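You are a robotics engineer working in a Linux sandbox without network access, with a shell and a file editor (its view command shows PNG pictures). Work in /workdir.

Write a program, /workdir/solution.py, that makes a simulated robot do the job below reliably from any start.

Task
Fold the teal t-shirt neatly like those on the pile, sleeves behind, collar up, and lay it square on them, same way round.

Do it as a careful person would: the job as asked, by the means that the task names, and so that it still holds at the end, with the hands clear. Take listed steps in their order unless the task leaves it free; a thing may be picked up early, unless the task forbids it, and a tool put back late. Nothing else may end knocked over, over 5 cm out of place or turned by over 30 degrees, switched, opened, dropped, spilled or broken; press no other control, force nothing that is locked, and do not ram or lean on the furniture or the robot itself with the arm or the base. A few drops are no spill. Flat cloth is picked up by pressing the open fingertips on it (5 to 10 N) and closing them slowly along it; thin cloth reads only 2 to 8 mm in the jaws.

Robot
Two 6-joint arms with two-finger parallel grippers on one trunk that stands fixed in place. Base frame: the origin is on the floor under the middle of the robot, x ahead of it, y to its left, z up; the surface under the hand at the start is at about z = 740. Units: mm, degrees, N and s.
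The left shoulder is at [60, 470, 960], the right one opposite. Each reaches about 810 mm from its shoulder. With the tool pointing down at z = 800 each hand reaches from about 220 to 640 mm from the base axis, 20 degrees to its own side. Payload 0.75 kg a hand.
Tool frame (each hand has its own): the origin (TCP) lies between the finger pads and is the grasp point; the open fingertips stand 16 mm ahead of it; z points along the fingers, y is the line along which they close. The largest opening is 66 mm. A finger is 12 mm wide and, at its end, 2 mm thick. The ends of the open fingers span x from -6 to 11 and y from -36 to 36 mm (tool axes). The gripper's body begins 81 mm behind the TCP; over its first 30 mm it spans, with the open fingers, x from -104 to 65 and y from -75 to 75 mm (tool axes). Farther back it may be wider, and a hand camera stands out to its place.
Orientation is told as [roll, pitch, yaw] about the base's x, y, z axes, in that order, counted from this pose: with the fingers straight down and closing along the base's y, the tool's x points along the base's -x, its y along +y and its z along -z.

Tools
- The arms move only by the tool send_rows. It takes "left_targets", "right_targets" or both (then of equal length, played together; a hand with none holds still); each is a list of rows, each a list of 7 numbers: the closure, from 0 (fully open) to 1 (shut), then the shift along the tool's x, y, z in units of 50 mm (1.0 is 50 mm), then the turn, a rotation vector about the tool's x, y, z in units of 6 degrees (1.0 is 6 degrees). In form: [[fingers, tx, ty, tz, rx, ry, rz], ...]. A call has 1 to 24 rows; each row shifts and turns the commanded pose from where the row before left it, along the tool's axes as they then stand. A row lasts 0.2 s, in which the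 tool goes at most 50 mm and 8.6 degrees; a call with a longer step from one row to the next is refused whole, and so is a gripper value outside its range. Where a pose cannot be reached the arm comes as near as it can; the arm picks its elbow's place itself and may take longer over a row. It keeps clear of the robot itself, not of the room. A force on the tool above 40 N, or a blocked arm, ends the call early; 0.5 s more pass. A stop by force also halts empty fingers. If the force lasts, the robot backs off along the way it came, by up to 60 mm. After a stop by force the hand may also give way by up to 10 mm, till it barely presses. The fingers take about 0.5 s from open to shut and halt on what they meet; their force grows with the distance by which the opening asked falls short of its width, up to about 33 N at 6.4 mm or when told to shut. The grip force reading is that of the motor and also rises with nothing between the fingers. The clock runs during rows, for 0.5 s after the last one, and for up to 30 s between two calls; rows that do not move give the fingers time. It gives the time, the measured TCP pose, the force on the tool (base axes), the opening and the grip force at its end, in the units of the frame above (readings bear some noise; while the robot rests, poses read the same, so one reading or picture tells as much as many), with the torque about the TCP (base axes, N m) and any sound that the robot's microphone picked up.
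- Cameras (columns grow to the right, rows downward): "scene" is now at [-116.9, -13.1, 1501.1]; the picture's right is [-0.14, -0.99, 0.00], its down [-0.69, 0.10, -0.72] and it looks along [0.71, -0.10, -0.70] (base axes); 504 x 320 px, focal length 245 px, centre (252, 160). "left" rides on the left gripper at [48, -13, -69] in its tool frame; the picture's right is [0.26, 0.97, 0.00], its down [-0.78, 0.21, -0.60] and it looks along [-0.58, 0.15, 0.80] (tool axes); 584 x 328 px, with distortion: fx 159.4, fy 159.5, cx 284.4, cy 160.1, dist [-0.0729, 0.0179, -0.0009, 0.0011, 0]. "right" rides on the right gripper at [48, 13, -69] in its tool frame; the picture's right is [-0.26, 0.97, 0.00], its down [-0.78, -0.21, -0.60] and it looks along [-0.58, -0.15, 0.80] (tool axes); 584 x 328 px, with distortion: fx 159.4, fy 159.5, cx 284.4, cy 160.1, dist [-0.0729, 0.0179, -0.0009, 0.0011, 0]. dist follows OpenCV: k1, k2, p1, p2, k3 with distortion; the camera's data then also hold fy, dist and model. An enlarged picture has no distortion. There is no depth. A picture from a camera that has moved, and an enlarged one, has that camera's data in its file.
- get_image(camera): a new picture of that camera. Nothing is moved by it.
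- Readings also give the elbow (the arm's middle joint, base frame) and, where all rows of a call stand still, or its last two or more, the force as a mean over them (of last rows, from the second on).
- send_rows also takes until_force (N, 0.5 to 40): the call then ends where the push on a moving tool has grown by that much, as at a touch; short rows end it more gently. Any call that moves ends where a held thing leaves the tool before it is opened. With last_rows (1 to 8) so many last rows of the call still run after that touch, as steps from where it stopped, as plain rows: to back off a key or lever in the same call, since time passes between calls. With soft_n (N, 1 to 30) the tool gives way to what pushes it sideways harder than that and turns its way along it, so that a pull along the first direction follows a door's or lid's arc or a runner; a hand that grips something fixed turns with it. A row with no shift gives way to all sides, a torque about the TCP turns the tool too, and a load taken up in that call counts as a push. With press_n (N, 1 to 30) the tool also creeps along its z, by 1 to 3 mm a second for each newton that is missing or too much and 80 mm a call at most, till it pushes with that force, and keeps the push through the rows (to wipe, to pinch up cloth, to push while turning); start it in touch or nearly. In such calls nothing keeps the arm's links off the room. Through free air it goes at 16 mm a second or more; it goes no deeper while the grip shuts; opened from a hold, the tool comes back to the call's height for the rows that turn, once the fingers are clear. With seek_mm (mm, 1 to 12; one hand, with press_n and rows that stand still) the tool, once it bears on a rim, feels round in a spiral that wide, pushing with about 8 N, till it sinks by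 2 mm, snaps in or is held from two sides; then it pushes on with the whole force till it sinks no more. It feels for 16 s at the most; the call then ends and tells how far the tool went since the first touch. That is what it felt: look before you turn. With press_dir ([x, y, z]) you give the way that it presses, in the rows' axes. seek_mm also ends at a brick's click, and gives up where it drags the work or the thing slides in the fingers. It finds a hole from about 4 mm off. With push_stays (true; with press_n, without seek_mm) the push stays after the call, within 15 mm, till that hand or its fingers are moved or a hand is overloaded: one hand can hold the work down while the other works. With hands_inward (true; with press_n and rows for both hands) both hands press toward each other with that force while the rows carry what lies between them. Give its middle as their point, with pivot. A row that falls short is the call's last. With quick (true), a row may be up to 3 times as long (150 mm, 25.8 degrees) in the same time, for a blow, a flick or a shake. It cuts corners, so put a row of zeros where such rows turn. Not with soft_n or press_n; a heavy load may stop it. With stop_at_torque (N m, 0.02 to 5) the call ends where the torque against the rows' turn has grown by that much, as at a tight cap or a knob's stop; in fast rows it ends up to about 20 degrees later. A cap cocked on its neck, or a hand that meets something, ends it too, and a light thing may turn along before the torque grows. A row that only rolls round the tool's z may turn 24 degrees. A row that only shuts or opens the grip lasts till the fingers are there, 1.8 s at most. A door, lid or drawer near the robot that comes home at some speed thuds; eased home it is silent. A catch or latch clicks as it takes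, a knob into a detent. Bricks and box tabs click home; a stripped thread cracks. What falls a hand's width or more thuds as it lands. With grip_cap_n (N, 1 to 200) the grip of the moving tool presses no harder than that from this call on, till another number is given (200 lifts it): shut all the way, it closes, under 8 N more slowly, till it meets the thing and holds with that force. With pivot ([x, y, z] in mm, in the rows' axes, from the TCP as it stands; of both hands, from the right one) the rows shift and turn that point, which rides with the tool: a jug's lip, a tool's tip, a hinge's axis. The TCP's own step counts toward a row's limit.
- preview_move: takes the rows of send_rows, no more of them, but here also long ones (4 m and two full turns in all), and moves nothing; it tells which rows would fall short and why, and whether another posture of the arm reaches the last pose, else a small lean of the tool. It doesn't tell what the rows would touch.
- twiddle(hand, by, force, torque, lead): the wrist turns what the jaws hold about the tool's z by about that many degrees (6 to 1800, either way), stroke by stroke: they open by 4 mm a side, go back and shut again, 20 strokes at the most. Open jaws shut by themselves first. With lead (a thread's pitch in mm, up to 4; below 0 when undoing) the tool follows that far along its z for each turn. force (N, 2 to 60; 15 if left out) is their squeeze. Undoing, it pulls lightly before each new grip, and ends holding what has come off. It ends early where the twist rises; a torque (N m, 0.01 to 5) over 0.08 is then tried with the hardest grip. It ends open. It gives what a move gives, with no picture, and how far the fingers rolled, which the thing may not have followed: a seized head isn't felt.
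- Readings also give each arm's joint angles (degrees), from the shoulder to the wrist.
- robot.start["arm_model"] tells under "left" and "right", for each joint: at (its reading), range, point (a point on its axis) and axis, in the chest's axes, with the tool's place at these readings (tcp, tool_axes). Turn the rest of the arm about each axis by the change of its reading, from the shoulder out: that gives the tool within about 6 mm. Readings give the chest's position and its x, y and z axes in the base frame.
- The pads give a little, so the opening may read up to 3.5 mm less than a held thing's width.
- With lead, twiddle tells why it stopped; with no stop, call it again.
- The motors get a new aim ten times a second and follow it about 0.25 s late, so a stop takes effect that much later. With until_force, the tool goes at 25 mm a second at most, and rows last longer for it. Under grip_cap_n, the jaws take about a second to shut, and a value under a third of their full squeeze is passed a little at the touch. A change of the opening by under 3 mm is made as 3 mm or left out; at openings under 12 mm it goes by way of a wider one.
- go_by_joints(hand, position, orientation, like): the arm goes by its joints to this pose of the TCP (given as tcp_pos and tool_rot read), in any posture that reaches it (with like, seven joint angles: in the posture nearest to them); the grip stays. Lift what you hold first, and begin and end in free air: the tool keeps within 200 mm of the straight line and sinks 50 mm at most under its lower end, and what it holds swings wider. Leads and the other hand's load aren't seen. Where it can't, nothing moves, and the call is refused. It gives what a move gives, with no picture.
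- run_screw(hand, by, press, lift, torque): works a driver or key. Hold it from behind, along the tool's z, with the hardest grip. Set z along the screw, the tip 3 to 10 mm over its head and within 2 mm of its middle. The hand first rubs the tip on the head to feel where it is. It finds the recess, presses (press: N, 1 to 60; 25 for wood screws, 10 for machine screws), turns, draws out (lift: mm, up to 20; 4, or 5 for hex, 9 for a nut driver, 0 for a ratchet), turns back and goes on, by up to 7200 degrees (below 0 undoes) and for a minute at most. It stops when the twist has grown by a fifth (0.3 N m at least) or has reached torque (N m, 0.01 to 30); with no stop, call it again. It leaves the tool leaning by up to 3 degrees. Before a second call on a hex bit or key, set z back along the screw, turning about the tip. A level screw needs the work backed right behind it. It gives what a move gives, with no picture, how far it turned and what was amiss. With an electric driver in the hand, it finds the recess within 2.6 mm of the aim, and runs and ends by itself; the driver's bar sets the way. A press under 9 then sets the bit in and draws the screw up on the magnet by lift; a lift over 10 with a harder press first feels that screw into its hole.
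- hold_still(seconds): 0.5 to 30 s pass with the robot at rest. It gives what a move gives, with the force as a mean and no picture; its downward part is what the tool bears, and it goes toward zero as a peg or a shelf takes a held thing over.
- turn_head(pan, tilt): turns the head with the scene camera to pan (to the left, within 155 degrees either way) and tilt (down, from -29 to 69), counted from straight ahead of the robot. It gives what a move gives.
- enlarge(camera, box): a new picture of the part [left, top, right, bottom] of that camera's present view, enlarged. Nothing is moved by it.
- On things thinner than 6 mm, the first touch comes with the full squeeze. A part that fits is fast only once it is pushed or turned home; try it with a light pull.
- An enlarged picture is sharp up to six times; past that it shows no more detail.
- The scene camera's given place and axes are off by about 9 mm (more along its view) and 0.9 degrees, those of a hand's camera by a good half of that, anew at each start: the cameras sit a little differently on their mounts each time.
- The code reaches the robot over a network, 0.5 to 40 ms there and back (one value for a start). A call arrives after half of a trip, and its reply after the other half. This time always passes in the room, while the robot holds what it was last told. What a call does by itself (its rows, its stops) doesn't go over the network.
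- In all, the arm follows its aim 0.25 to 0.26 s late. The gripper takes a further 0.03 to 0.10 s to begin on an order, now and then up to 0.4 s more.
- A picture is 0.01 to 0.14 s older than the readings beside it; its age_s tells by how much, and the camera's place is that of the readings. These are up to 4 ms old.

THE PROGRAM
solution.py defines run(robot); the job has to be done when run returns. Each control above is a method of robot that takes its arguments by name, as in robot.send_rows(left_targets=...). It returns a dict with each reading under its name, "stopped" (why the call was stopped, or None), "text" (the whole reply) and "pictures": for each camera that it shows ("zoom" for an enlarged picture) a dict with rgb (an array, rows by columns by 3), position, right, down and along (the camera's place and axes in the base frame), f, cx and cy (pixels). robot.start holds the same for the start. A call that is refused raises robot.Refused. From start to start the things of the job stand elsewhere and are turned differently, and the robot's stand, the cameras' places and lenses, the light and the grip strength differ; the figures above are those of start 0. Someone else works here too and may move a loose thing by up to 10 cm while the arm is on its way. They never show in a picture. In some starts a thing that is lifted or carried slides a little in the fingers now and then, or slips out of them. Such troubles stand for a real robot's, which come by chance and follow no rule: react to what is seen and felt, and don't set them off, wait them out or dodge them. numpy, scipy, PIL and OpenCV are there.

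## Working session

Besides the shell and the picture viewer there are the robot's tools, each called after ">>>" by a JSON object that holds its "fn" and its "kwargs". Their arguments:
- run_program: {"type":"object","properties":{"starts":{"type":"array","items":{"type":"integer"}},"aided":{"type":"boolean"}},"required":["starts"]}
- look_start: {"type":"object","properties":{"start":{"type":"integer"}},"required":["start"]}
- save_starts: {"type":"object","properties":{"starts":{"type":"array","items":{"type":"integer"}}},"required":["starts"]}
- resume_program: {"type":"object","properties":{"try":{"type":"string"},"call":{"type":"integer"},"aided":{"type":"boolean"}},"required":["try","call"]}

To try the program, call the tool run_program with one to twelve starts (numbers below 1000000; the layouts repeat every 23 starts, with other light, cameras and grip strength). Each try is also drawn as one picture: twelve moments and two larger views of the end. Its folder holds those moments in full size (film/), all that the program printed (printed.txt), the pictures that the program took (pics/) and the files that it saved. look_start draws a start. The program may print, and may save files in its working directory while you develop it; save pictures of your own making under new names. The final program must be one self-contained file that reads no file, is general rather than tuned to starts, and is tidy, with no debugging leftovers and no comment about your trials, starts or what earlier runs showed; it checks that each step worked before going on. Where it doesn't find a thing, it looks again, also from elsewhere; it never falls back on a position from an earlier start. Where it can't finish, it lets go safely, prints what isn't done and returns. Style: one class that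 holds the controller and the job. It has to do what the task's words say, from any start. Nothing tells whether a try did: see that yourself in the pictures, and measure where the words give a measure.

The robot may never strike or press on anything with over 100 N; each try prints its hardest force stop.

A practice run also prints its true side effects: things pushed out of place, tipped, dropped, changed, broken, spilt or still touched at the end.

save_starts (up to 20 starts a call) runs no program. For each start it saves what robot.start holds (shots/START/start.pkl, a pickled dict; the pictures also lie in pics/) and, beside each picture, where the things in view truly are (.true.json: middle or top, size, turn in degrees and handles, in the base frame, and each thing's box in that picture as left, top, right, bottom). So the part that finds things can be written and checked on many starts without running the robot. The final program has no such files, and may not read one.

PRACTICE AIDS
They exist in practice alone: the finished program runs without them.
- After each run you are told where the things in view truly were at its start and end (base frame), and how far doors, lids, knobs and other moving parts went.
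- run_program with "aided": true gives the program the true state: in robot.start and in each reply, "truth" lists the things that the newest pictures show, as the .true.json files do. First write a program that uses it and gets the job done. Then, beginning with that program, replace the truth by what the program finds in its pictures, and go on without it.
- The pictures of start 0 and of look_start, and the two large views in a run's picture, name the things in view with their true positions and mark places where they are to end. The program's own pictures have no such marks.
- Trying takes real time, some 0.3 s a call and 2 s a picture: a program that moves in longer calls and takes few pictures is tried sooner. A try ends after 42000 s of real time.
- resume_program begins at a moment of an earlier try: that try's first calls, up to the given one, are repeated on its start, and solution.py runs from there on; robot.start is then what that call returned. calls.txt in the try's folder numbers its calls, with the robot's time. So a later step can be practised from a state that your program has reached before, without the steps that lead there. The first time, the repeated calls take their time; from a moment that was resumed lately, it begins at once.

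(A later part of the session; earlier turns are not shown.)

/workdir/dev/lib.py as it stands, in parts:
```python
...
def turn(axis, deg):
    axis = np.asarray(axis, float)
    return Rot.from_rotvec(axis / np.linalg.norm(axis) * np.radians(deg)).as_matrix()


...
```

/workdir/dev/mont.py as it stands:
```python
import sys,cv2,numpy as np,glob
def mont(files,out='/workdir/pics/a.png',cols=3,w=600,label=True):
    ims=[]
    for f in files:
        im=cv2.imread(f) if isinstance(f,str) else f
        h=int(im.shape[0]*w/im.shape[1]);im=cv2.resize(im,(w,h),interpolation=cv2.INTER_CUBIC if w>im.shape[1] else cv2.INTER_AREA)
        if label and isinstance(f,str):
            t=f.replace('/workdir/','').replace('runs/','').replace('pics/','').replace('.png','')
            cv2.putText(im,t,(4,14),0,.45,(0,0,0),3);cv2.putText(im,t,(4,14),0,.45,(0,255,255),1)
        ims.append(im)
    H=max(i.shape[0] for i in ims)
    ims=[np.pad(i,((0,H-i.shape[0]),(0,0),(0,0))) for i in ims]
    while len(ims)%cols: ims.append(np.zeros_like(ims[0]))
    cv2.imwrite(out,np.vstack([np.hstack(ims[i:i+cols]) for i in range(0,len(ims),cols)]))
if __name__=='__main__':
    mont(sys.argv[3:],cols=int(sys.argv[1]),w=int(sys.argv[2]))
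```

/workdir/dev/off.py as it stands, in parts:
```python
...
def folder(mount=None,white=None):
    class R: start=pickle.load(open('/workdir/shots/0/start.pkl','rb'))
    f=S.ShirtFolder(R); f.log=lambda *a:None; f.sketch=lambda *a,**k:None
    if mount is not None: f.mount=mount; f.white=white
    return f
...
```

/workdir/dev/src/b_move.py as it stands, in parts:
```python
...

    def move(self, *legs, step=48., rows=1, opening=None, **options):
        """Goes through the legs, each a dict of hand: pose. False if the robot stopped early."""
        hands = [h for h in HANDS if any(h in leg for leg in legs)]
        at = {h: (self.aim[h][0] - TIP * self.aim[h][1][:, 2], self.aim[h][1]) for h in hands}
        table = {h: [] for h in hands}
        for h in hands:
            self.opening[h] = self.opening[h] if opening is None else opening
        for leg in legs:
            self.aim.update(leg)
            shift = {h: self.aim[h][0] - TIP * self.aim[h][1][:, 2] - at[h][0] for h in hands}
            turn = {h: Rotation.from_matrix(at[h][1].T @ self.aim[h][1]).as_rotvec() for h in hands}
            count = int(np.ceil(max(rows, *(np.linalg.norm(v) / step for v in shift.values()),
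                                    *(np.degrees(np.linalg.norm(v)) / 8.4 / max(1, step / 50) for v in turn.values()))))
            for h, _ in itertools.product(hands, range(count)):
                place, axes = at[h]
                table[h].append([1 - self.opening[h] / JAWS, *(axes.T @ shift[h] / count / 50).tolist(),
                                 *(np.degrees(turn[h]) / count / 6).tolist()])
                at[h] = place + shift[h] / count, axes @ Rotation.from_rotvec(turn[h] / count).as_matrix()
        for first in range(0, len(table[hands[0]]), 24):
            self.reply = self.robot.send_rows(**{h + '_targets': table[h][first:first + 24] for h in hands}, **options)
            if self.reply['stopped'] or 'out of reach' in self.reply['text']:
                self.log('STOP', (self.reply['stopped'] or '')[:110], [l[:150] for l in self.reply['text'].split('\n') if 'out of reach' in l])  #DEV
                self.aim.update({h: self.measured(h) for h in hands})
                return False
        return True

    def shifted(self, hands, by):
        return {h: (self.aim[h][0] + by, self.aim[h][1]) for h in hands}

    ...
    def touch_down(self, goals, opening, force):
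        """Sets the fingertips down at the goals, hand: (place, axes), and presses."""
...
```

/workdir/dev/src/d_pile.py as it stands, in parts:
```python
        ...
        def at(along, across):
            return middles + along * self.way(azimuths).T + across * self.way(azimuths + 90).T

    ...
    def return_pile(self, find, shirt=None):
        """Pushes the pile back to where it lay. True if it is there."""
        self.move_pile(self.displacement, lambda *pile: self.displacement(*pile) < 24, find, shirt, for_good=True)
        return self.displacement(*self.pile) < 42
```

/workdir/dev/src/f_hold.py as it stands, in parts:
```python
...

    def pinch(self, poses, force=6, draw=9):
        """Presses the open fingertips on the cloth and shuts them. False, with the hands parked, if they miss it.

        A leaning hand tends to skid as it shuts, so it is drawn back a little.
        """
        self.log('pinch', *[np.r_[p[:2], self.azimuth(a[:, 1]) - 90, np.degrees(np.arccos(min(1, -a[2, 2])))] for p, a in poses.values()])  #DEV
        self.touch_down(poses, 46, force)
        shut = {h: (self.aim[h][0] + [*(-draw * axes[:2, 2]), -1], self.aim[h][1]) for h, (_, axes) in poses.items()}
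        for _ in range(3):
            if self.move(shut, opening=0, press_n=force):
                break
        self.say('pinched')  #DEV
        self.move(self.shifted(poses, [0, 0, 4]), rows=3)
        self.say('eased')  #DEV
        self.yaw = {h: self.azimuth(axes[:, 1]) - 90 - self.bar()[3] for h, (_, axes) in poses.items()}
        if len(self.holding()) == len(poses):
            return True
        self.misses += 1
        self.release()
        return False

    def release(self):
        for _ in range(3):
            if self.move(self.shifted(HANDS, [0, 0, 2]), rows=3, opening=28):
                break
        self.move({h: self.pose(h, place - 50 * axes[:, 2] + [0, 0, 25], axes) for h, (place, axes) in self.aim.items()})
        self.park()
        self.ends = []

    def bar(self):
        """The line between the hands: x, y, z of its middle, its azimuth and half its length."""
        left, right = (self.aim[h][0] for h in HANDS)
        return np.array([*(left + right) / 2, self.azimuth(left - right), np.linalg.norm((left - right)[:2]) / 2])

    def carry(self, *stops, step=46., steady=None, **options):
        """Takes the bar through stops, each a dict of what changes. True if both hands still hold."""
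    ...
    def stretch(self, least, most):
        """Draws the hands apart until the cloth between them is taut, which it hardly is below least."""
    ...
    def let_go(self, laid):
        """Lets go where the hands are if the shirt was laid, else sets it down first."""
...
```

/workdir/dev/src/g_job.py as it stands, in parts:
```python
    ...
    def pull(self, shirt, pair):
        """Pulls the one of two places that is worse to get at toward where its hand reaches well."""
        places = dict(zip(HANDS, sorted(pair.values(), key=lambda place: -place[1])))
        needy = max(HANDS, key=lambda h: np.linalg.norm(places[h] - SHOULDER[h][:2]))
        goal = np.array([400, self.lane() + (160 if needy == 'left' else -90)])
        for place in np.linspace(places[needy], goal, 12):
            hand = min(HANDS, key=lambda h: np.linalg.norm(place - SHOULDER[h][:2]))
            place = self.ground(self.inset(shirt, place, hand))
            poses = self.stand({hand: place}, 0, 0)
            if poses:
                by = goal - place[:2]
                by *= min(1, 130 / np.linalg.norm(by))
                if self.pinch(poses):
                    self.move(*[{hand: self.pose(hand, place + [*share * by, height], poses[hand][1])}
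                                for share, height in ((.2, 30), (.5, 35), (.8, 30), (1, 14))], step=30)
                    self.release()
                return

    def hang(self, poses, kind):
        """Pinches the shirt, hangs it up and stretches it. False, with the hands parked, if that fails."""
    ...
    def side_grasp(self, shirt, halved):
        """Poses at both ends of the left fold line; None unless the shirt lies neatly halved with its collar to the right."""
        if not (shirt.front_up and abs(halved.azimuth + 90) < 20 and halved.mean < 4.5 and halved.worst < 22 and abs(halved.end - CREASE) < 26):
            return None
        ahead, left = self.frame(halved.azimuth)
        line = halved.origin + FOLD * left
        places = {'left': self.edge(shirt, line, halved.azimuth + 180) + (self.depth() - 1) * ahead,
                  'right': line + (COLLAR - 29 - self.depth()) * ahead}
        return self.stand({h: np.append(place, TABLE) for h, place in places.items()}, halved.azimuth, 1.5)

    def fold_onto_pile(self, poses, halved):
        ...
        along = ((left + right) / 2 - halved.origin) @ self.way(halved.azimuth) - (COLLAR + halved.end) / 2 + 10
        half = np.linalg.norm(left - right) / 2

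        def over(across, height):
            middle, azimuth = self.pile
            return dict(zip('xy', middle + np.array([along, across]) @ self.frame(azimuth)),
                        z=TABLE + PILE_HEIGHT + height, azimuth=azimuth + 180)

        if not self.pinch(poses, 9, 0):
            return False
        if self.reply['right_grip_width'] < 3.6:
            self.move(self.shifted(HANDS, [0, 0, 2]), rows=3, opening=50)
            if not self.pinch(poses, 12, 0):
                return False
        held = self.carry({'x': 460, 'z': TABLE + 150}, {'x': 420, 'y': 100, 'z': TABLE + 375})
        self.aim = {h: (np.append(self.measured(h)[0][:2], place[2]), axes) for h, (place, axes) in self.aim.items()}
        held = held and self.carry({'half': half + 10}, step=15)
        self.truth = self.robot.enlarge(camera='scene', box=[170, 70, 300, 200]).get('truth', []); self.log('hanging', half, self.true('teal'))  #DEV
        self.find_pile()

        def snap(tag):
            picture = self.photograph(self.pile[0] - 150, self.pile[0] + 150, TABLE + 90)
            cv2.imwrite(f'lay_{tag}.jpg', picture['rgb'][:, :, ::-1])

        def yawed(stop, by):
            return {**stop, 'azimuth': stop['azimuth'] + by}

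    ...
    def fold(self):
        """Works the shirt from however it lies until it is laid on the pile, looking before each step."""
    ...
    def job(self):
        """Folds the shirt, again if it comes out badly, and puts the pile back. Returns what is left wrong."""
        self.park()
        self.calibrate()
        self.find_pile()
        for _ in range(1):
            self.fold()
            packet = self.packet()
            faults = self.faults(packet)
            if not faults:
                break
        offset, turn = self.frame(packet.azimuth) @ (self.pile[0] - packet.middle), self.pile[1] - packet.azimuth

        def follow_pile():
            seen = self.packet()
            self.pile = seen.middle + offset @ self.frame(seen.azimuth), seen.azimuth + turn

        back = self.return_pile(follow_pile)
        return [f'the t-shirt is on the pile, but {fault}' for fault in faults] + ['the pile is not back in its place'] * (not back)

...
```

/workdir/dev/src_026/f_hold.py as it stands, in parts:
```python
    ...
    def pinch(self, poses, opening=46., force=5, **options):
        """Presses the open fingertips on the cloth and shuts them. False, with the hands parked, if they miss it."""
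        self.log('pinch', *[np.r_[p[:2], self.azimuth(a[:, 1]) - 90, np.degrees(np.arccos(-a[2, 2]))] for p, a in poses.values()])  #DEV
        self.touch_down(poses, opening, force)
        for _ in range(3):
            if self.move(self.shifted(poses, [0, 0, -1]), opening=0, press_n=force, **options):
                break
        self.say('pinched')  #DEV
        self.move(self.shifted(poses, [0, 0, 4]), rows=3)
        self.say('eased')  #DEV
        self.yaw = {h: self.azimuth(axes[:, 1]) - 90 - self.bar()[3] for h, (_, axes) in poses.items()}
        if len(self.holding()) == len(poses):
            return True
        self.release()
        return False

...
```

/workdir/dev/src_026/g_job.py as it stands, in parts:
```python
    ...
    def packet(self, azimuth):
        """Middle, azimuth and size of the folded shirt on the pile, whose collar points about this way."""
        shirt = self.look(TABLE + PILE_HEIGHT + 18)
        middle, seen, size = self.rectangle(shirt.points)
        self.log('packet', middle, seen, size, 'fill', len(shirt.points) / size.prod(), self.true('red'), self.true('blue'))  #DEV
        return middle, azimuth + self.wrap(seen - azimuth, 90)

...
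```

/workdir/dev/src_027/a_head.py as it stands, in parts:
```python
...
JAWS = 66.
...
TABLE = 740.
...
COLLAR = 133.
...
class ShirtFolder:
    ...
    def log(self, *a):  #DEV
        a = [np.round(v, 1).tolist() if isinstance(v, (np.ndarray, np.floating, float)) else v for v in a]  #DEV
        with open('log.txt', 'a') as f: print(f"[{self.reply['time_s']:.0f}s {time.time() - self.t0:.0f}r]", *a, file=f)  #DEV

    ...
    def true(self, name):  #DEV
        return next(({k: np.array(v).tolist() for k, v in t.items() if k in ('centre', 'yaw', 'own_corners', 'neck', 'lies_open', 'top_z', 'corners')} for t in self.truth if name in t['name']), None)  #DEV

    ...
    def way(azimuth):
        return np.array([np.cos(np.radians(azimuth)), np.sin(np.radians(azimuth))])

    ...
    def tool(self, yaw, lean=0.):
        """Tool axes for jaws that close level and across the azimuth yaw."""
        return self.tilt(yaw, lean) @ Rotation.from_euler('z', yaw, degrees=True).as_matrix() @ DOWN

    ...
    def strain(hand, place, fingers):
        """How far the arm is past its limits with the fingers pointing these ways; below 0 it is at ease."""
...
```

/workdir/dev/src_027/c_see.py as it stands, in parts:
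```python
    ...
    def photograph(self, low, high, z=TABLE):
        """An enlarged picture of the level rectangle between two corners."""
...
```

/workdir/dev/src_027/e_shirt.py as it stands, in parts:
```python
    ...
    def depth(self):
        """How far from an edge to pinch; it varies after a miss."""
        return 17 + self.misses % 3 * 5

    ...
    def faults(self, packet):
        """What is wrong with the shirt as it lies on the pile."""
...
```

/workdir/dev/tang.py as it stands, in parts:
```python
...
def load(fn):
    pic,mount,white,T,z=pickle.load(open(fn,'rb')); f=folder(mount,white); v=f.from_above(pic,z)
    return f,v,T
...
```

```bash
cd /workdir; cat dev/tests.py; cat dev/looks.py; cat dev/flow.py; sed -n 1,200p dev/mock2.py; python3 dev/tests.py 030 0,1,4,5,8,9 old2
```

```text
import sys;sys.path.insert(0,'/workdir/dev')
from sdat import *
def aligned(fn,pile,n=300):
    pic,mount,white,T,z=pickle.load(open(fn,'rb')); f=folder(mount,white); v=f.from_above(pic,z); m=f.teal(v); F=f.frame(pile[1])
    M=np.array([[-F[1,1],-F[0,1],0],[-F[1,0],-F[0,0],0]]); c=(pile[0]-S.MAP_ORIGIN)[::-1]; M[:,2]=c-M[:,:2]@[n/2,n/2]
    v=v*np.clip(.5/np.median(v[m][:,1]),1,3); im=cv2.warpAffine(np.clip(v*230,0,255).astype(np.uint8)[:,:,::-1],M,(n,n),flags=cv2.WARP_INVERSE_MAP|cv2.INTER_LINEAR)
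    cv2.rectangle(im,(n//2-94,n//2-114),(n//2+94,n//2+114),(0,255,255),1); return im
def tests(run,s):
    d=f'/workdir/runs/{run}_start{s}'; name=None
    for l in open(d+'/log.txt'):
        m=re.search(r'\] pile (\[.*?\]) (\S+)',l)
        if m: pile=(np.array(ast.literal_eval(m[1])),float(m[2]))
        if '] test ' in l: name=l.split()[3]
        if '] look ' in l and name: yield name,f"{d}/look{int(l.split()[3]):02d}.pkl",pile; name='free' if name!='free' and '] packet' not in l and LAST==name else None
LAST=sys.argv[3] if len(sys.argv)>3 else ''
if __name__=='__main__':
    rows=[]
    for s in sys.argv[2].split(','):
        row=[]
        for name,fn,pile in tests(sys.argv[1],s):
            im=aligned(fn,pile,320); cv2.putText(im,f'{s} {name}',(3,24),0,.9,(0,0,255),2); row.append(im)
        rows.append(row)
    n=max(map(len,rows)); mont([im for r in rows for im in r+[r[0]*0]*(n-len(r))],cols=n,w=min(260,1980//n))
import sys;sys.path.insert(0,'/workdir/dev')
from off import *
def one(fn,x=(200,740),y=(-200,380),gain=230,auto=0):
    pic,mount,white,T,z=pickle.load(open(fn,'rb')); f=folder(mount,white); v=f.from_above(pic,z)
    m=f.blob(f.teal(v)); c=f.points(m).mean(0)
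    if auto: x=(c[0]-auto,c[0]+auto); y=(c[1]-auto,c[1]+auto)
    elif c[1]<-60 or c[1]>230: y=(c[1]-290,c[1]+290)
    v=v*np.clip(.42/np.median(v[m][:,1]),1,2)
    return draw(v,x,y,text=re.sub(r'.*start(\d+)/look(\d+).*',r'\1:\2',fn),gain=gain)
if __name__=='__main__':
    run=sys.argv[1]; w=int(sys.argv[3]); sel=sys.argv[4] if len(sys.argv)>4 else ':'
    starts=sys.argv[2].split(',') if sys.argv[2]!='all' else sorted((d.split('start')[1] for d in glob.glob(f'/workdir/runs/{run}_*')),key=int)
    auto=int(sys.argv[6]) if len(sys.argv)>6 else 0
    rows=[[one(fn,auto=auto) for fn in eval(f"sorted(glob.glob('/workdir/runs/{run}_start{s}/look*.pkl'))[{sel}]")] for s in starts]
    if len(sys.argv)>5: mont([i for r in rows for i in r],cols=int(sys.argv[5]),w=w)
    else:
        n=max(map(len,rows)); mont([im for r in rows for im in r+[r[0]*0]*(n-len(r))],cols=n,w=w)
import sys,glob,re
run=sys.argv[1]; only=sys.argv[2].split(',') if len(sys.argv)>2 else None
for d in sorted(glob.glob(f'/workdir/runs/{run}_*'),key=lambda d:int(d.split('start')[1])):
    s=d.split('start')[1]
    if only and s not in only: continue
    out=[]
    for l in open(d+'/log.txt'):
        t=l.split('] ',1)[1]
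        if t.startswith('look'): out.append('|'+t.split()[1])
        elif t.startswith('shake'): out.append({'tips':'T','hem':'H','crossed':'C'}.get(t.split()[1],t.split()[1][:3]))
        elif t.startswith('pinch '): out.append('p'+str(t.count('[')))
        elif t.startswith('eased'):
            w=[float(v) for v in re.findall(r' w (\S+)',t)]
            if min(w)<=1.1: out.append('miss'+'LR'[w[1]<w[0]])
        elif t.startswith('STOP'): out.append('slip' if 'left the' in t or 'slip' in t or 'leaves' in t else 'oor' if 'out of reach' in t else '' if 'as much as was asked' in t else 'stop')
        elif t.startswith('push '): out.append('push')
        elif t.startswith('hanging'): out.append('S')
        elif t.startswith('faults'): out.append('F'+str(t[t.rindex('['):].count("'")//2))
    print(s+':',' '.join(o for o in out if o).replace(' |','|'))
import sys;sys.path.insert(0,'/workdir/dev')
from mock import *
class Refused(Exception): pass
Mock.Refused=Refused
def go(pile,pics,method,variant=0):
    os.chdir('/tmp'); m=Mock(); f=S.ShirtFolder(m); f.sketch=lambda *a,**k:None
    f.say=lambda t:print('  ',t,*[(np.round(f.aim[h][0]).tolist(),round(np.degrees(np.arccos(min(1,-f.aim[h][1][2,2]))))) for h in S.HANDS],round(f.gap(f.aim))) if t=='carried' and '-v' in sys.argv else None
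    f.log=lambda *a:print(f'[{m.t:.0f}]',*[np.round(v).tolist() if isinstance(v,(np.ndarray,float)) else v for v in a][:9]) if a[0] not in ('look','fit') else None
    m.pic=pics[0][0]; f.calibrate=lambda:None; f.pile=pile; f.find_pile=lambda:None; f.overview=m.pic
    look=f.look; it=iter(pics)
    def nxt(*a,**k):
        m.pic,f.mount,f.white=next(it,pics[-1])[:3]; f.overview=m.pic
        return look(*a,**k)
    f.look=nxt; f.variant=variant; f.park(); print(getattr(f,method)()); print('time',m.t,'calls',m.calls)
if __name__=='__main__':
    L=lambda p:pickle.load(open('/workdir/runs/'+p,'rb'))
    seq=lambda s,*n:[L(f'026_start{s}/look{k:02d}.pkl') for k in n]
    import time;t=time.time()
    go((np.array([342.,-359.]),0.),seq(10,2)+seq(16,10)+seq(16,10)+seq(0,2,3,4,5,5,5)+[L(sorted(glob.glob('/workdir/runs/026_start0/look*'))[-2][14:])],'run'); print(time.time()-t)
```

View /workdir/pics/a.png

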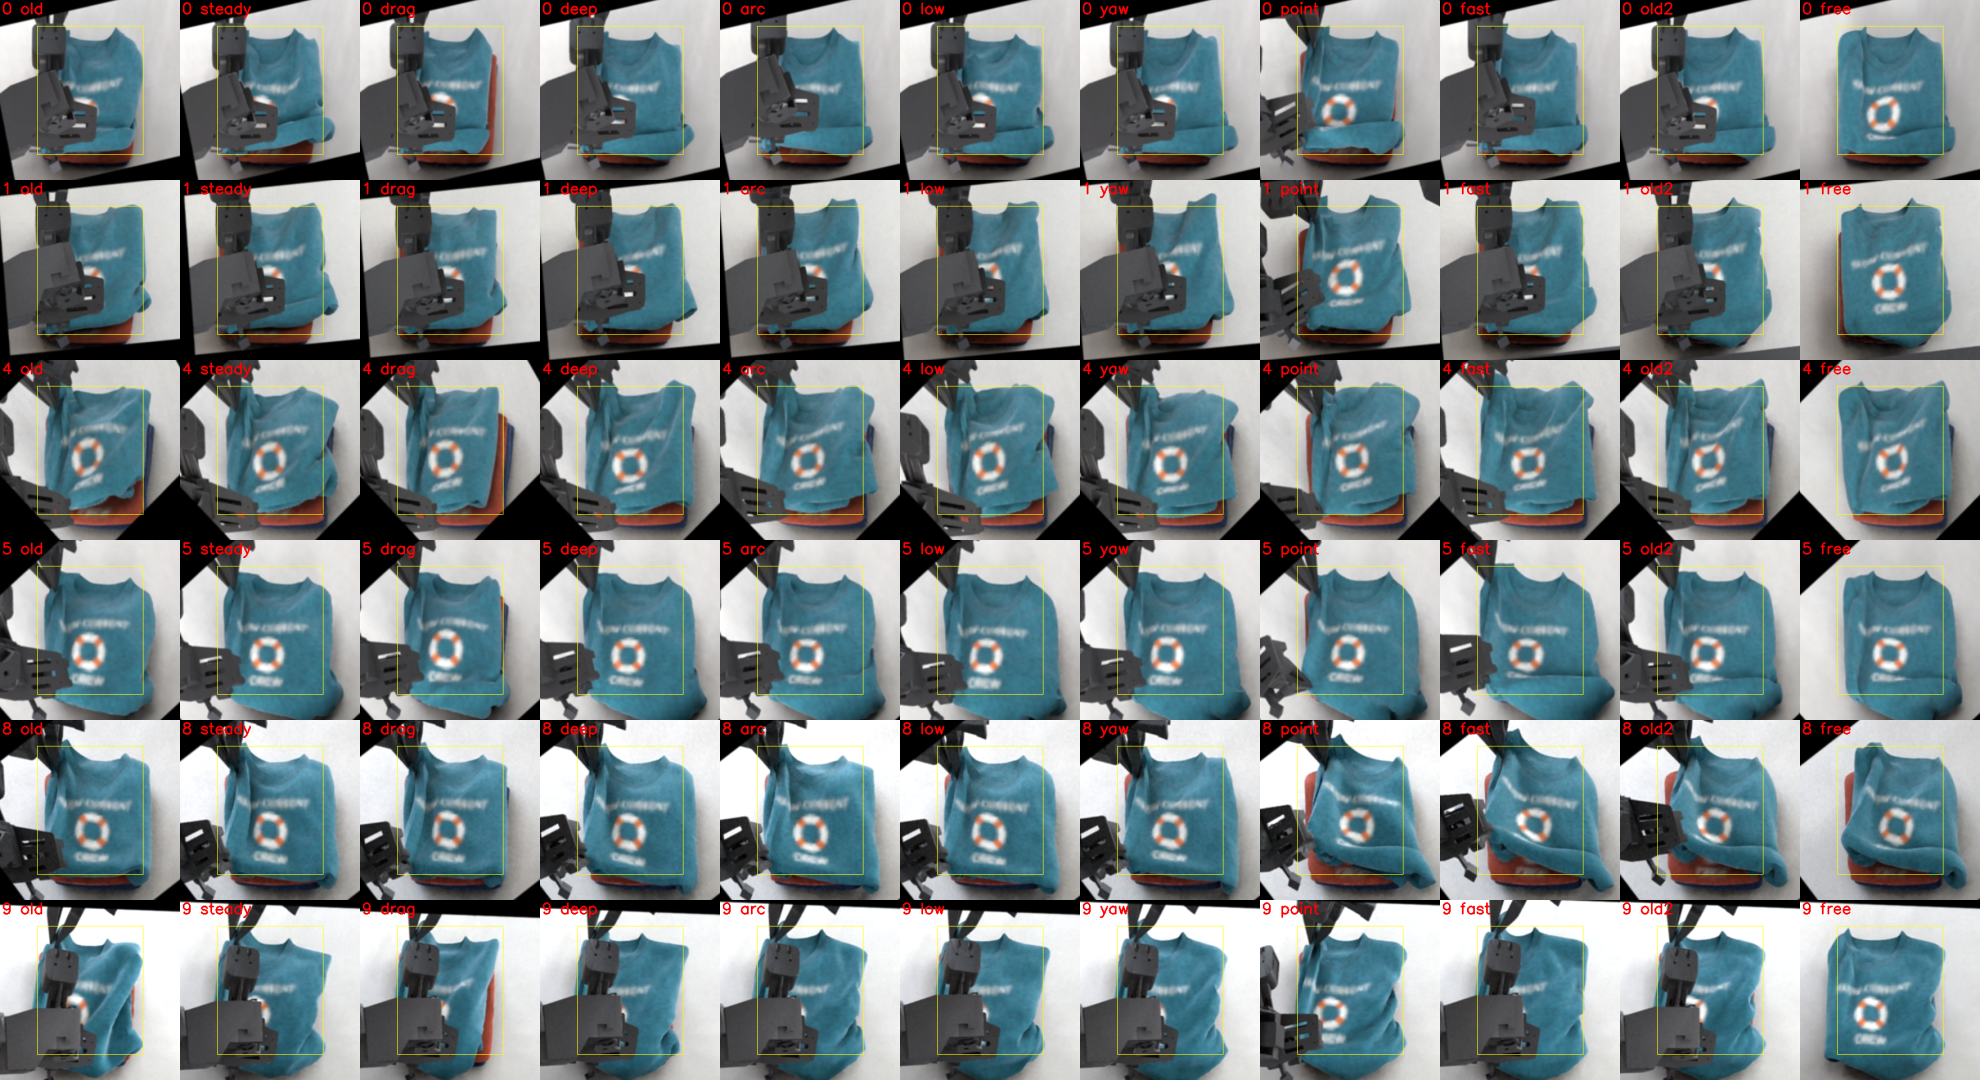

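```bash
cd /workdir; grep -h '\] table' runs/027_*/log.txt runs/026_*/log.txt | cut -c1-70 | awk '{print $4,$5,$6,$7}' | sort | uniq -c | head -30; python3 - <<'E'
import sys;sys.path.insert(0,'/workdir/dev')
from off import *
f=folder(np.zeros(6),np.ones(3))
import pickle
st=pickle.load(open(sorted(glob.glob('/workdir/shots/*/start.pkl'))[0],'rb'))
print([ (j['range']) for j in st['arm_model']['right']['joints']] if 'joints' in st['arm_model']['right'] else st['arm_model']['right'])
for x,y,az in [(418,195,0),(395,180,0),(380,175,0),(395,185,-10),(385,185,-15),(385,190,-25)]:
    A=f.way(az-90); Lf=f.way(az); c=np.array([x+8.,y+15.]); o=c+84*A
    l=o-66*A+90*Lf; r=o+95*A+90*Lf
    out=[]
    for yaw in (90,75,65):
        ln=next((k for k in range(0,60) if f.strain('right',np.array([*r,732.]),f.tool(az+yaw,k)[:,2])<=-2),None); out.append(ln)
    xr=np.array([x,y])-140*Lf
    print(x,y,az,'r',r.round(),'lean',out,'X right hand',xr.round(),round(np.linalg.norm(xr-[60,-470])),'hem corners',(o+135*A+156*Lf).round(),(o+135*A-156*Lf).round())
E
```

```text
      1 222.0 804.0 -578.0 522.0
      1 222.0 805.0 -558.0 535.0
      1 222.0 820.0 -564.0 541.0
      2 222.0 828.0 -595.0 516.0
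      1 222.0 839.0 -584.0 541.0
      1 222.0 841.0 -583.0 541.0
      2 222.0 842.0 -554.0 570.0
      2 222.0 844.0 -565.0 551.0
      1 222.0 869.0 -528.0 575.0
      2 222.0 872.0 -525.0 569.0
      1 222.0 872.0 -527.0 569.0
      2 226.0 847.0 -584.0 535.0
      2 232.0 891.0 -537.0 574.0
      1 235.0 851.0 -557.0 563.0
      1 239.0 849.0 -565.0 536.0
      1 240.0 846.0 -565.0 537.0
      1 262.0 900.0 -519.0 601.0
      1 263.0 900.0 -518.0 601.0
{'at': [56.1, 35.55, 0.0, 54.76, 0.06, 91.07, 55.65], 'range': [[-175.0, 175.0], [-104.0, 70.0], [0.0, 0.0], [2.0, 178.0], [-175.0, 175.0], [-105.0, 126.0], [-175.0, 175.0]], 'point': [[60.0, -470.0, -48.0], [60.0, -470.0, 0.0], [60.0, -470.0, 0.0], [184.3, -285.0, 209.4], [295.9, -119.0, 208.4], [351.7, -36.0, 207.8], [350.2, -38.1, 103.1]], 'axis': [[0.0, 0.0, 1.0], [-0.83, 0.5578, 0.0], [0.0, 0.0, 0.0], [-0.83, 0.5578, 0.0], [0.5578, 0.83, -0.0054], [-0.83, 0.5578, 0.001], [-0.0142, -0.0193, -0.9997]], 'slides': [False, False, False, False, False, False, False], 'tcp': [348.9, -39.9, 8.1], 'tool_axes': [[-0.9999, -0.0069, 0.0136], [-0.0072, 0.9998, -0.0192], [-0.0134, -0.0193, -0.9997]]}
418 195 0 r [516.  31.] lean [None, 33, 29] X right hand [278. 195.] 700 hem corners [582.  -9.] [270.  -9.]
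395 180 0 r [493.  16.] lean [28, 21, 19] X right hand [255. 180.] 679 hem corners [559. -24.] [247. -24.]
380 175 0 r [478.  11.] lean [20, 16, 15] X right hand [240. 175.] 670 hem corners [544. -29.] [232. -29.]
395 185 -10 r [461.   8.] lean [12, 11, 11] X right hand [257. 209.] 707 hem corners [519. -43.] [211.  11.]
385 185 -15 r [434.   4.] lean [6, 5, 5] X right hand [250. 221.] 717 hem corners [487. -52.] [186.  29.]
385 190 -25 r [399.   5.] lean [0, 0, 0] X right hand [258. 249.] 746 hem corners [442. -59.] [159.  72.]
```

```bash
cd /workdir; cp -r dev/src dev/src_030; python3 - <<'E'
import re
def sub(fn,a,b):
    s=open(fn).read(); assert s.count(a)==1,(fn,a,s.count(a)); open(fn,'w').write(s.replace(a,b))
B='dev/src/b_move.py'
sub(B,"def move(self, *legs, step=48., rows=1, opening=None, **options):","def move(self, *legs, step=48., rows=1, opening=None, gently=False, **options):")
sub(B,"""        for h in hands:
            self.opening[h] = self.opening[h] if opening is None else opening
        for leg in legs:""","""        for leg in legs:""")
sub(B,"""                table[h].append([1 - self.opening[h] / JAWS, *(axes.T @ shift[h] / count / 50).tolist(),
                                 *(np.degrees(turn[h]) / count / 6).tolist()])
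                at[h] = place + shift[h] / count, axes @ Rotation.from_rotvec(turn[h] / count).as_matrix()
""","""                table[h].append(np.r_[axes.T @ shift[h] / 50, np.degrees(turn[h]) / 6] / count)
                at[h] = place + shift[h] / count, axes @ Rotation.from_rotvec(turn[h] / count).as_matrix()
        for h in hands:
            before, self.opening[h] = self.opening[h], self.opening[h] if opening is None else opening
            openings = np.linspace(before if gently else self.opening[h], self.opening[h], len(table[h]) + 1)[1:]
            table[h] = np.c_[1 - openings / JAWS, table[h]].tolist()
""")
F='dev/src/f_hold.py'
sub(F,"def pinch(self, poses, force=6, draw=9):","def pinch(self, poses, force=6, opening=46, draw=9):")
sub(F,"""        self.touch_down(poses, 46, force)
""","""        self.touch_down(poses, opening, force)
        if opening > 46:
            self.move(self.shifted(poses, [0, 0, 0]), rows=7, opening=14, gently=True, press_n=force)
""")
G='dev/src/g_job.py'
sub(G,"""        if self.pinch(poses):
            self.let_go(self.carry({'z': TABLE + 120}, {'x': 420, 'y': 50, 'z': TABLE + 290, 'azimuth': 70})
                        and self.stretch(138, 160)
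                        and self.carry({'x': 418, 'y': -110, 'azimuth': 0, 'z': TABLE + 275, 'half': self.bar()[4] - 3})
                        and self.carry({'z': TABLE + 215}, {'y': -20, 'z': TABLE + 172}, {'y': 150, 'z': TABLE + 40},
                                       {'y': 195, 'z': TABLE + 12}, step=35))
""","""        def short(way, height):
            return dict(zip('xy', [max(402, self.near + 155), 193] - way * self.way(80)), z=TABLE + height, azimuth=-10)

        if self.pinch(poses):
            self.let_go(self.carry({'z': TABLE + 120}, {'x': 420, 'y': 50, 'z': TABLE + 290, 'azimuth': 70})
                        and self.stretch(138, 160)
                        and self.carry({**short(305, 275), 'half': self.bar()[4] - 3})
                        and self.carry(short(305, 215), short(215, 172), short(45, 40), short(0, 12), step=35))
""")
sub(G,"abs(halved.azimuth + 90) < 20","abs(halved.azimuth + 98) < 22")
sub(G,"'right': line + (COLLAR - 29 - self.depth()) * ahead}","'right': line + (COLLAR - 26 - self.depth()) * ahead}")
s=open(G).read()
a=s.index("        if not self.pinch(poses, 9, 0):"); b=s.index("        held = self.carry({'x': 460")
s=s[:a]+"        if not self.pinch(poses, 8, 62):\n            return False\n"+s[b:]
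s=s.replace("held = self.carry({'x': 460, 'z': TABLE + 150}, {'x': 420, 'y': 100, 'z': TABLE + 375})","held = self.carry({'x': 420, 'z': TABLE + 150}, {'x': 420, 'y': 100, 'z': TABLE + 375, 'azimuth': 90})")
a=s.index("        def yawed("); b=s.index("        self.release()\n        return True\n\n    def fold(self)")
s=s[:a]+'''        back = [[(-60, 124), (15, 56), (32, 42), (70, 22)]]
        tests = [('comb', [[(240, 295)], [(190, 200), (0, 200)], [(-113, 200)], [(-113, 145)], [(-60, 124), (-20, 88)], [(32, 42), (70, 22)]]),
                 ('plain', [[(75, 320)], [(58, 298), (-48, 208), (-113, 145)], *back]),
                 ('deep', [[(250, 295)], [(215, 205), (120, 140)], [(20, 145)], [(-113, 190), (-113, 140)], *back]),
                 ('drag', [[(150, 310)], [(80, 220), (-80, 195), (-113, 145)], *back]),
                 ('comb170', [[(240, 295)], [(190, 190), (-113, 170), (-113, 125)], [(-60, 110), (15, 56), (32, 42), (70, 22)]]),
                 ('comb2', [[(240, 295)], [(190, 200), (-113, 200), (-113, 145)], *back])]
        for name, path in tests:
            self.log('test', name)
            for k, stops in enumerate(path):
                self.carry(*[over(*stop) for stop in stops], step=30 if k else 46, steady=(-22, 35))
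                if name in ('comb', 'deep'):
                    snap(f'{name}{k}')
                    self.log('state', name, k, self.true('teal'), self.true('red'))
            self.faults(self.packet())
            if name != 'comb2':
                self.carry(over(45, 150), over(75, 300), steady=(-22, 35))
'''+s[b:]
s=s.replace("        back = self.return_pile(follow_pile)\n","        back = True or self.return_pile(follow_pile)\n")
s=s.replace("picture = self.photograph(self.pile[0] - 150, self.pile[0] + 150, TABLE + 90)","picture = self.photograph(self.pile[0] - [170, 170], self.pile[0] + [220, 260], TABLE + 90)")
open(G,'w').write(s)
E
sh dev/build.sh; cat dev/mock.py | head -60; python3 dev/mock2.py -v 2>&1 | tail -60
```

```text
942 solution.py
import sys;sys.path.insert(0,'/workdir/dev')
from off import *
from vis import load
from scipy.spatial.transform import Rotation as Ro
class Mock:
    def __init__(s):
        s.start=pickle.load(open('/workdir/shots/0/start.pkl','rb')); s.r=dict(s.start); s.t=0; s.calls=0
        s.p={h:(np.array(s.r[h+'_tcp_pos']),Ro.from_euler('xyz',s.r[h+'_tool_rot'],degrees=True).as_matrix()@S.DOWN) for h in S.HANDS}
    def out(s):
        s.r=dict(s.r); s.r['stopped']=None; s.r['time_s']=s.t; s.calls+=1
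        for h,(p,R) in s.p.items():
            s.r[h+'_tcp_pos']=p.tolist(); s.r[h+'_tool_rot']=Ro.from_matrix(R@S.DOWN).as_euler('xyz',degrees=True).tolist()
        return s.r
    def send_rows(s,left_targets=None,right_targets=None,**k):
        for h,rows in zip(S.HANDS,(left_targets,right_targets)):
            if not rows: continue
            assert len(rows)<=24; worst=-99; m=3 if k.get('quick') else 1
            for r in rows:
                r=np.array(r); assert np.linalg.norm(r[1:4])<=1.0001*m and np.linalg.norm(r[4:])*6<=8.6*m and 0<=r[0]<=1,r
                p,R=s.p[h]; p=p+R@r[1:4]*50; R=R@Ro.from_rotvec(np.radians(r[4:]*6)).as_matrix(); s.p[h]=p,R
                worst=max(worst,S.ShirtFolder.strain(h,p+16*R[:,2],R[:,2]))
            if worst>3: print('   overreach',h,round(worst),p.round())
            s.r[h+'_grip_width']=max(3.,66*(1-r[0]))
        s.t+=len(left_targets or right_targets)*.2+.5
        return s.out()
    def go_by_joints(s,hand,position,orientation): s.p[hand]=np.array(position),S.DOWN; s.t+=1; return s.out()
    def hold_still(s,seconds): return s.out()
    def turn_head(s,**k): return s.out()
    def get_image(s,camera): return {'pictures':{'scene':s.pic}}
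    def enlarge(s,camera,box): return {'pictures':{'zoom':s.pic}}
def play(pics,pile=(np.array([420.,-300.]),10.)):
    os.chdir('/tmp'); m=Mock(); f=S.ShirtFolder(m); f.sketch=lambda *a,**k:None
    f.say=lambda t:None
    f.log=lambda *a:print(f'[{m.t:.0f}]',*[np.round(v).tolist() if isinstance(v,(np.ndarray,float)) else v for v in a][:7])
    m.pic=pics[0][0]; f.calibrate=lambda:None; f.find_pile=lambda around=None:pile
    look=f.look; it=iter(pics)
    def nxt(*a,**k):
        m.pic,f.mount,f.white=next(it,pics[-1])[:3]; f.overview=m.pic
        return look(*a,**k)
    f.look=nxt; f.run(); print('time',m.t,'calls',m.calls)
if __name__=='__main__':
    pics=[pickle.load(open('/workdir/runs/018_start0/heap.pkl','rb'))]
    for s,n in ((0,16),(0,33),(5,34),(0,51),(0,66),(0,66)):
        p=load(f'/workdir/runs/010_start{s}/pics/{n:03d}_zoom.png'); pics.append((p,np.zeros(6),np.median(p['rgb'][20:60].reshape(-1,3),0)))
    play(pics)
   carried ([296.0, -173.0, 982.0], 41) ([453.0, -253.0, 982.0], 24) 27
[195] state comb 1 None None
   carried ([244.0, -274.0, 982.0], 67) ([402.0, -354.0, 982.0], 36) 24
[197] state comb 2 None None
   carried ([244.0, -274.0, 927.0], 63) ([402.0, -354.0, 927.0], 36) 29
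[198] state comb 3 None None
   carried ([287.0, -191.0, 870.0], 41) ([444.0, -271.0, 870.0], 40) 31
[200] state comb 4 None None
   carried ([327.0, -111.0, 804.0], 41) ([485.0, -191.0, 804.0], 21) 29
[202] state comb 5 None None
[202] packet [383.0, 92.0] -1.0 None None
[202] faults [383.0, 214.0] edges [-213.0, 249.0] [-79.0, 340.0] fill 79.0 out 14.0
   carried ([330.0, -106.0, 1082.0], 41) ([487.0, -186.0, 1082.0], 17) 28
[204] test plain
   carried ([330.0, -106.0, 1102.0], 41) ([487.0, -186.0, 1102.0], 21) 30
   carried ([244.0, -274.0, 927.0], 63) ([402.0, -354.0, 927.0], 36) 29
   carried ([327.0, -111.0, 804.0], 41) ([485.0, -191.0, 804.0], 21) 29
[211] packet [359.0, -214.0] -25.0 None None
[211] faults [224.0, 209.0] edges [-17.0, -20.0] [-18.0, 4.0] fill 84.0 out 10.0
   carried ([330.0, -106.0, 1082.0], 41) ([487.0, -186.0, 1082.0], 17) 28
[213] test deep
   carried ([409.0, 50.0, 1077.0], 41) ([567.0, -30.0, 1077.0], 48) 37
[214] state deep 0 None None
   carried ([350.0, -66.0, 922.0], 41) ([508.0, -146.0, 922.0], 11) 31
[217] state deep 1 None None
   carried ([305.0, -155.0, 927.0], 41) ([462.0, -235.0, 927.0], 28) 25
[219] state deep 2 None None
   carried ([244.0, -274.0, 922.0], 60) ([402.0, -354.0, 922.0], 36) 26
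[221] state deep 3 None None
   carried ([327.0, -111.0, 804.0], 41) ([485.0, -191.0, 804.0], 21) 29
[224] state deep 4 None None
[224] packet [359.0, -214.0] -25.0 None None
[224] faults [224.0, 209.0] edges [-17.0, -20.0] [-18.0, 4.0] fill 84.0 out 10.0
   carried ([330.0, -106.0, 1082.0], 41) ([487.0, -186.0, 1082.0], 17) 28
[226] test drag
   carried ([364.0, -39.0, 1092.0], 41) ([522.0, -120.0, 1092.0], 32) 32
   carried ([244.0, -274.0, 927.0], 63) ([402.0, -354.0, 927.0], 36) 29
   carried ([327.0, -111.0, 804.0], 41) ([485.0, -191.0, 804.0], 21) 29
[234] packet [359.0, -214.0] -25.0 None None
[234] faults [224.0, 209.0] edges [-17.0, -20.0] [-18.0, 4.0] fill 84.0 out 10.0
   carried ([330.0, -106.0, 1082.0], 41) ([487.0, -186.0, 1082.0], 17) 28
[236] test comb170
   carried ([405.0, 41.0, 1077.0], 41) ([562.0, -39.0, 1077.0], 44) 25
   carried ([244.0, -274.0, 907.0], 60) ([402.0, -354.0, 907.0], 36) 26
   carried ([327.0, -111.0, 804.0], 41) ([485.0, -191.0, 804.0], 21) 29
[245] packet [359.0, -214.0] -25.0 None None
[245] faults [224.0, 209.0] edges [-17.0, -20.0] [-18.0, 4.0] fill 84.0 out 10.0
   carried ([330.0, -106.0, 1082.0], 41) ([487.0, -186.0, 1082.0], 17) 28
[248] test comb2
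   carried ([405.0, 41.0, 1077.0], 41) ([562.0, -39.0, 1077.0], 44) 25
   carried ([244.0, -274.0, 927.0], 63) ([402.0, -354.0, 927.0], 36) 29
   carried ([327.0, -111.0, 804.0], 41) ([485.0, -191.0, 804.0], 21) 29
[257] packet [359.0, -214.0] -25.0 None None
[257] faults [224.0, 209.0] edges [-17.0, -20.0] [-18.0, 4.0] fill 84.0 out 10.0
[265] packet [359.0, -214.0] -25.0 None None
[265] faults [224.0, 209.0] edges [-17.0, -20.0] [-18.0, 4.0] fill 84.0 out 10.0
Not done: the t-shirt is on the pile, but it is wrinkled
None
time 265.1999999999998 calls 140
4.359450578689575
```

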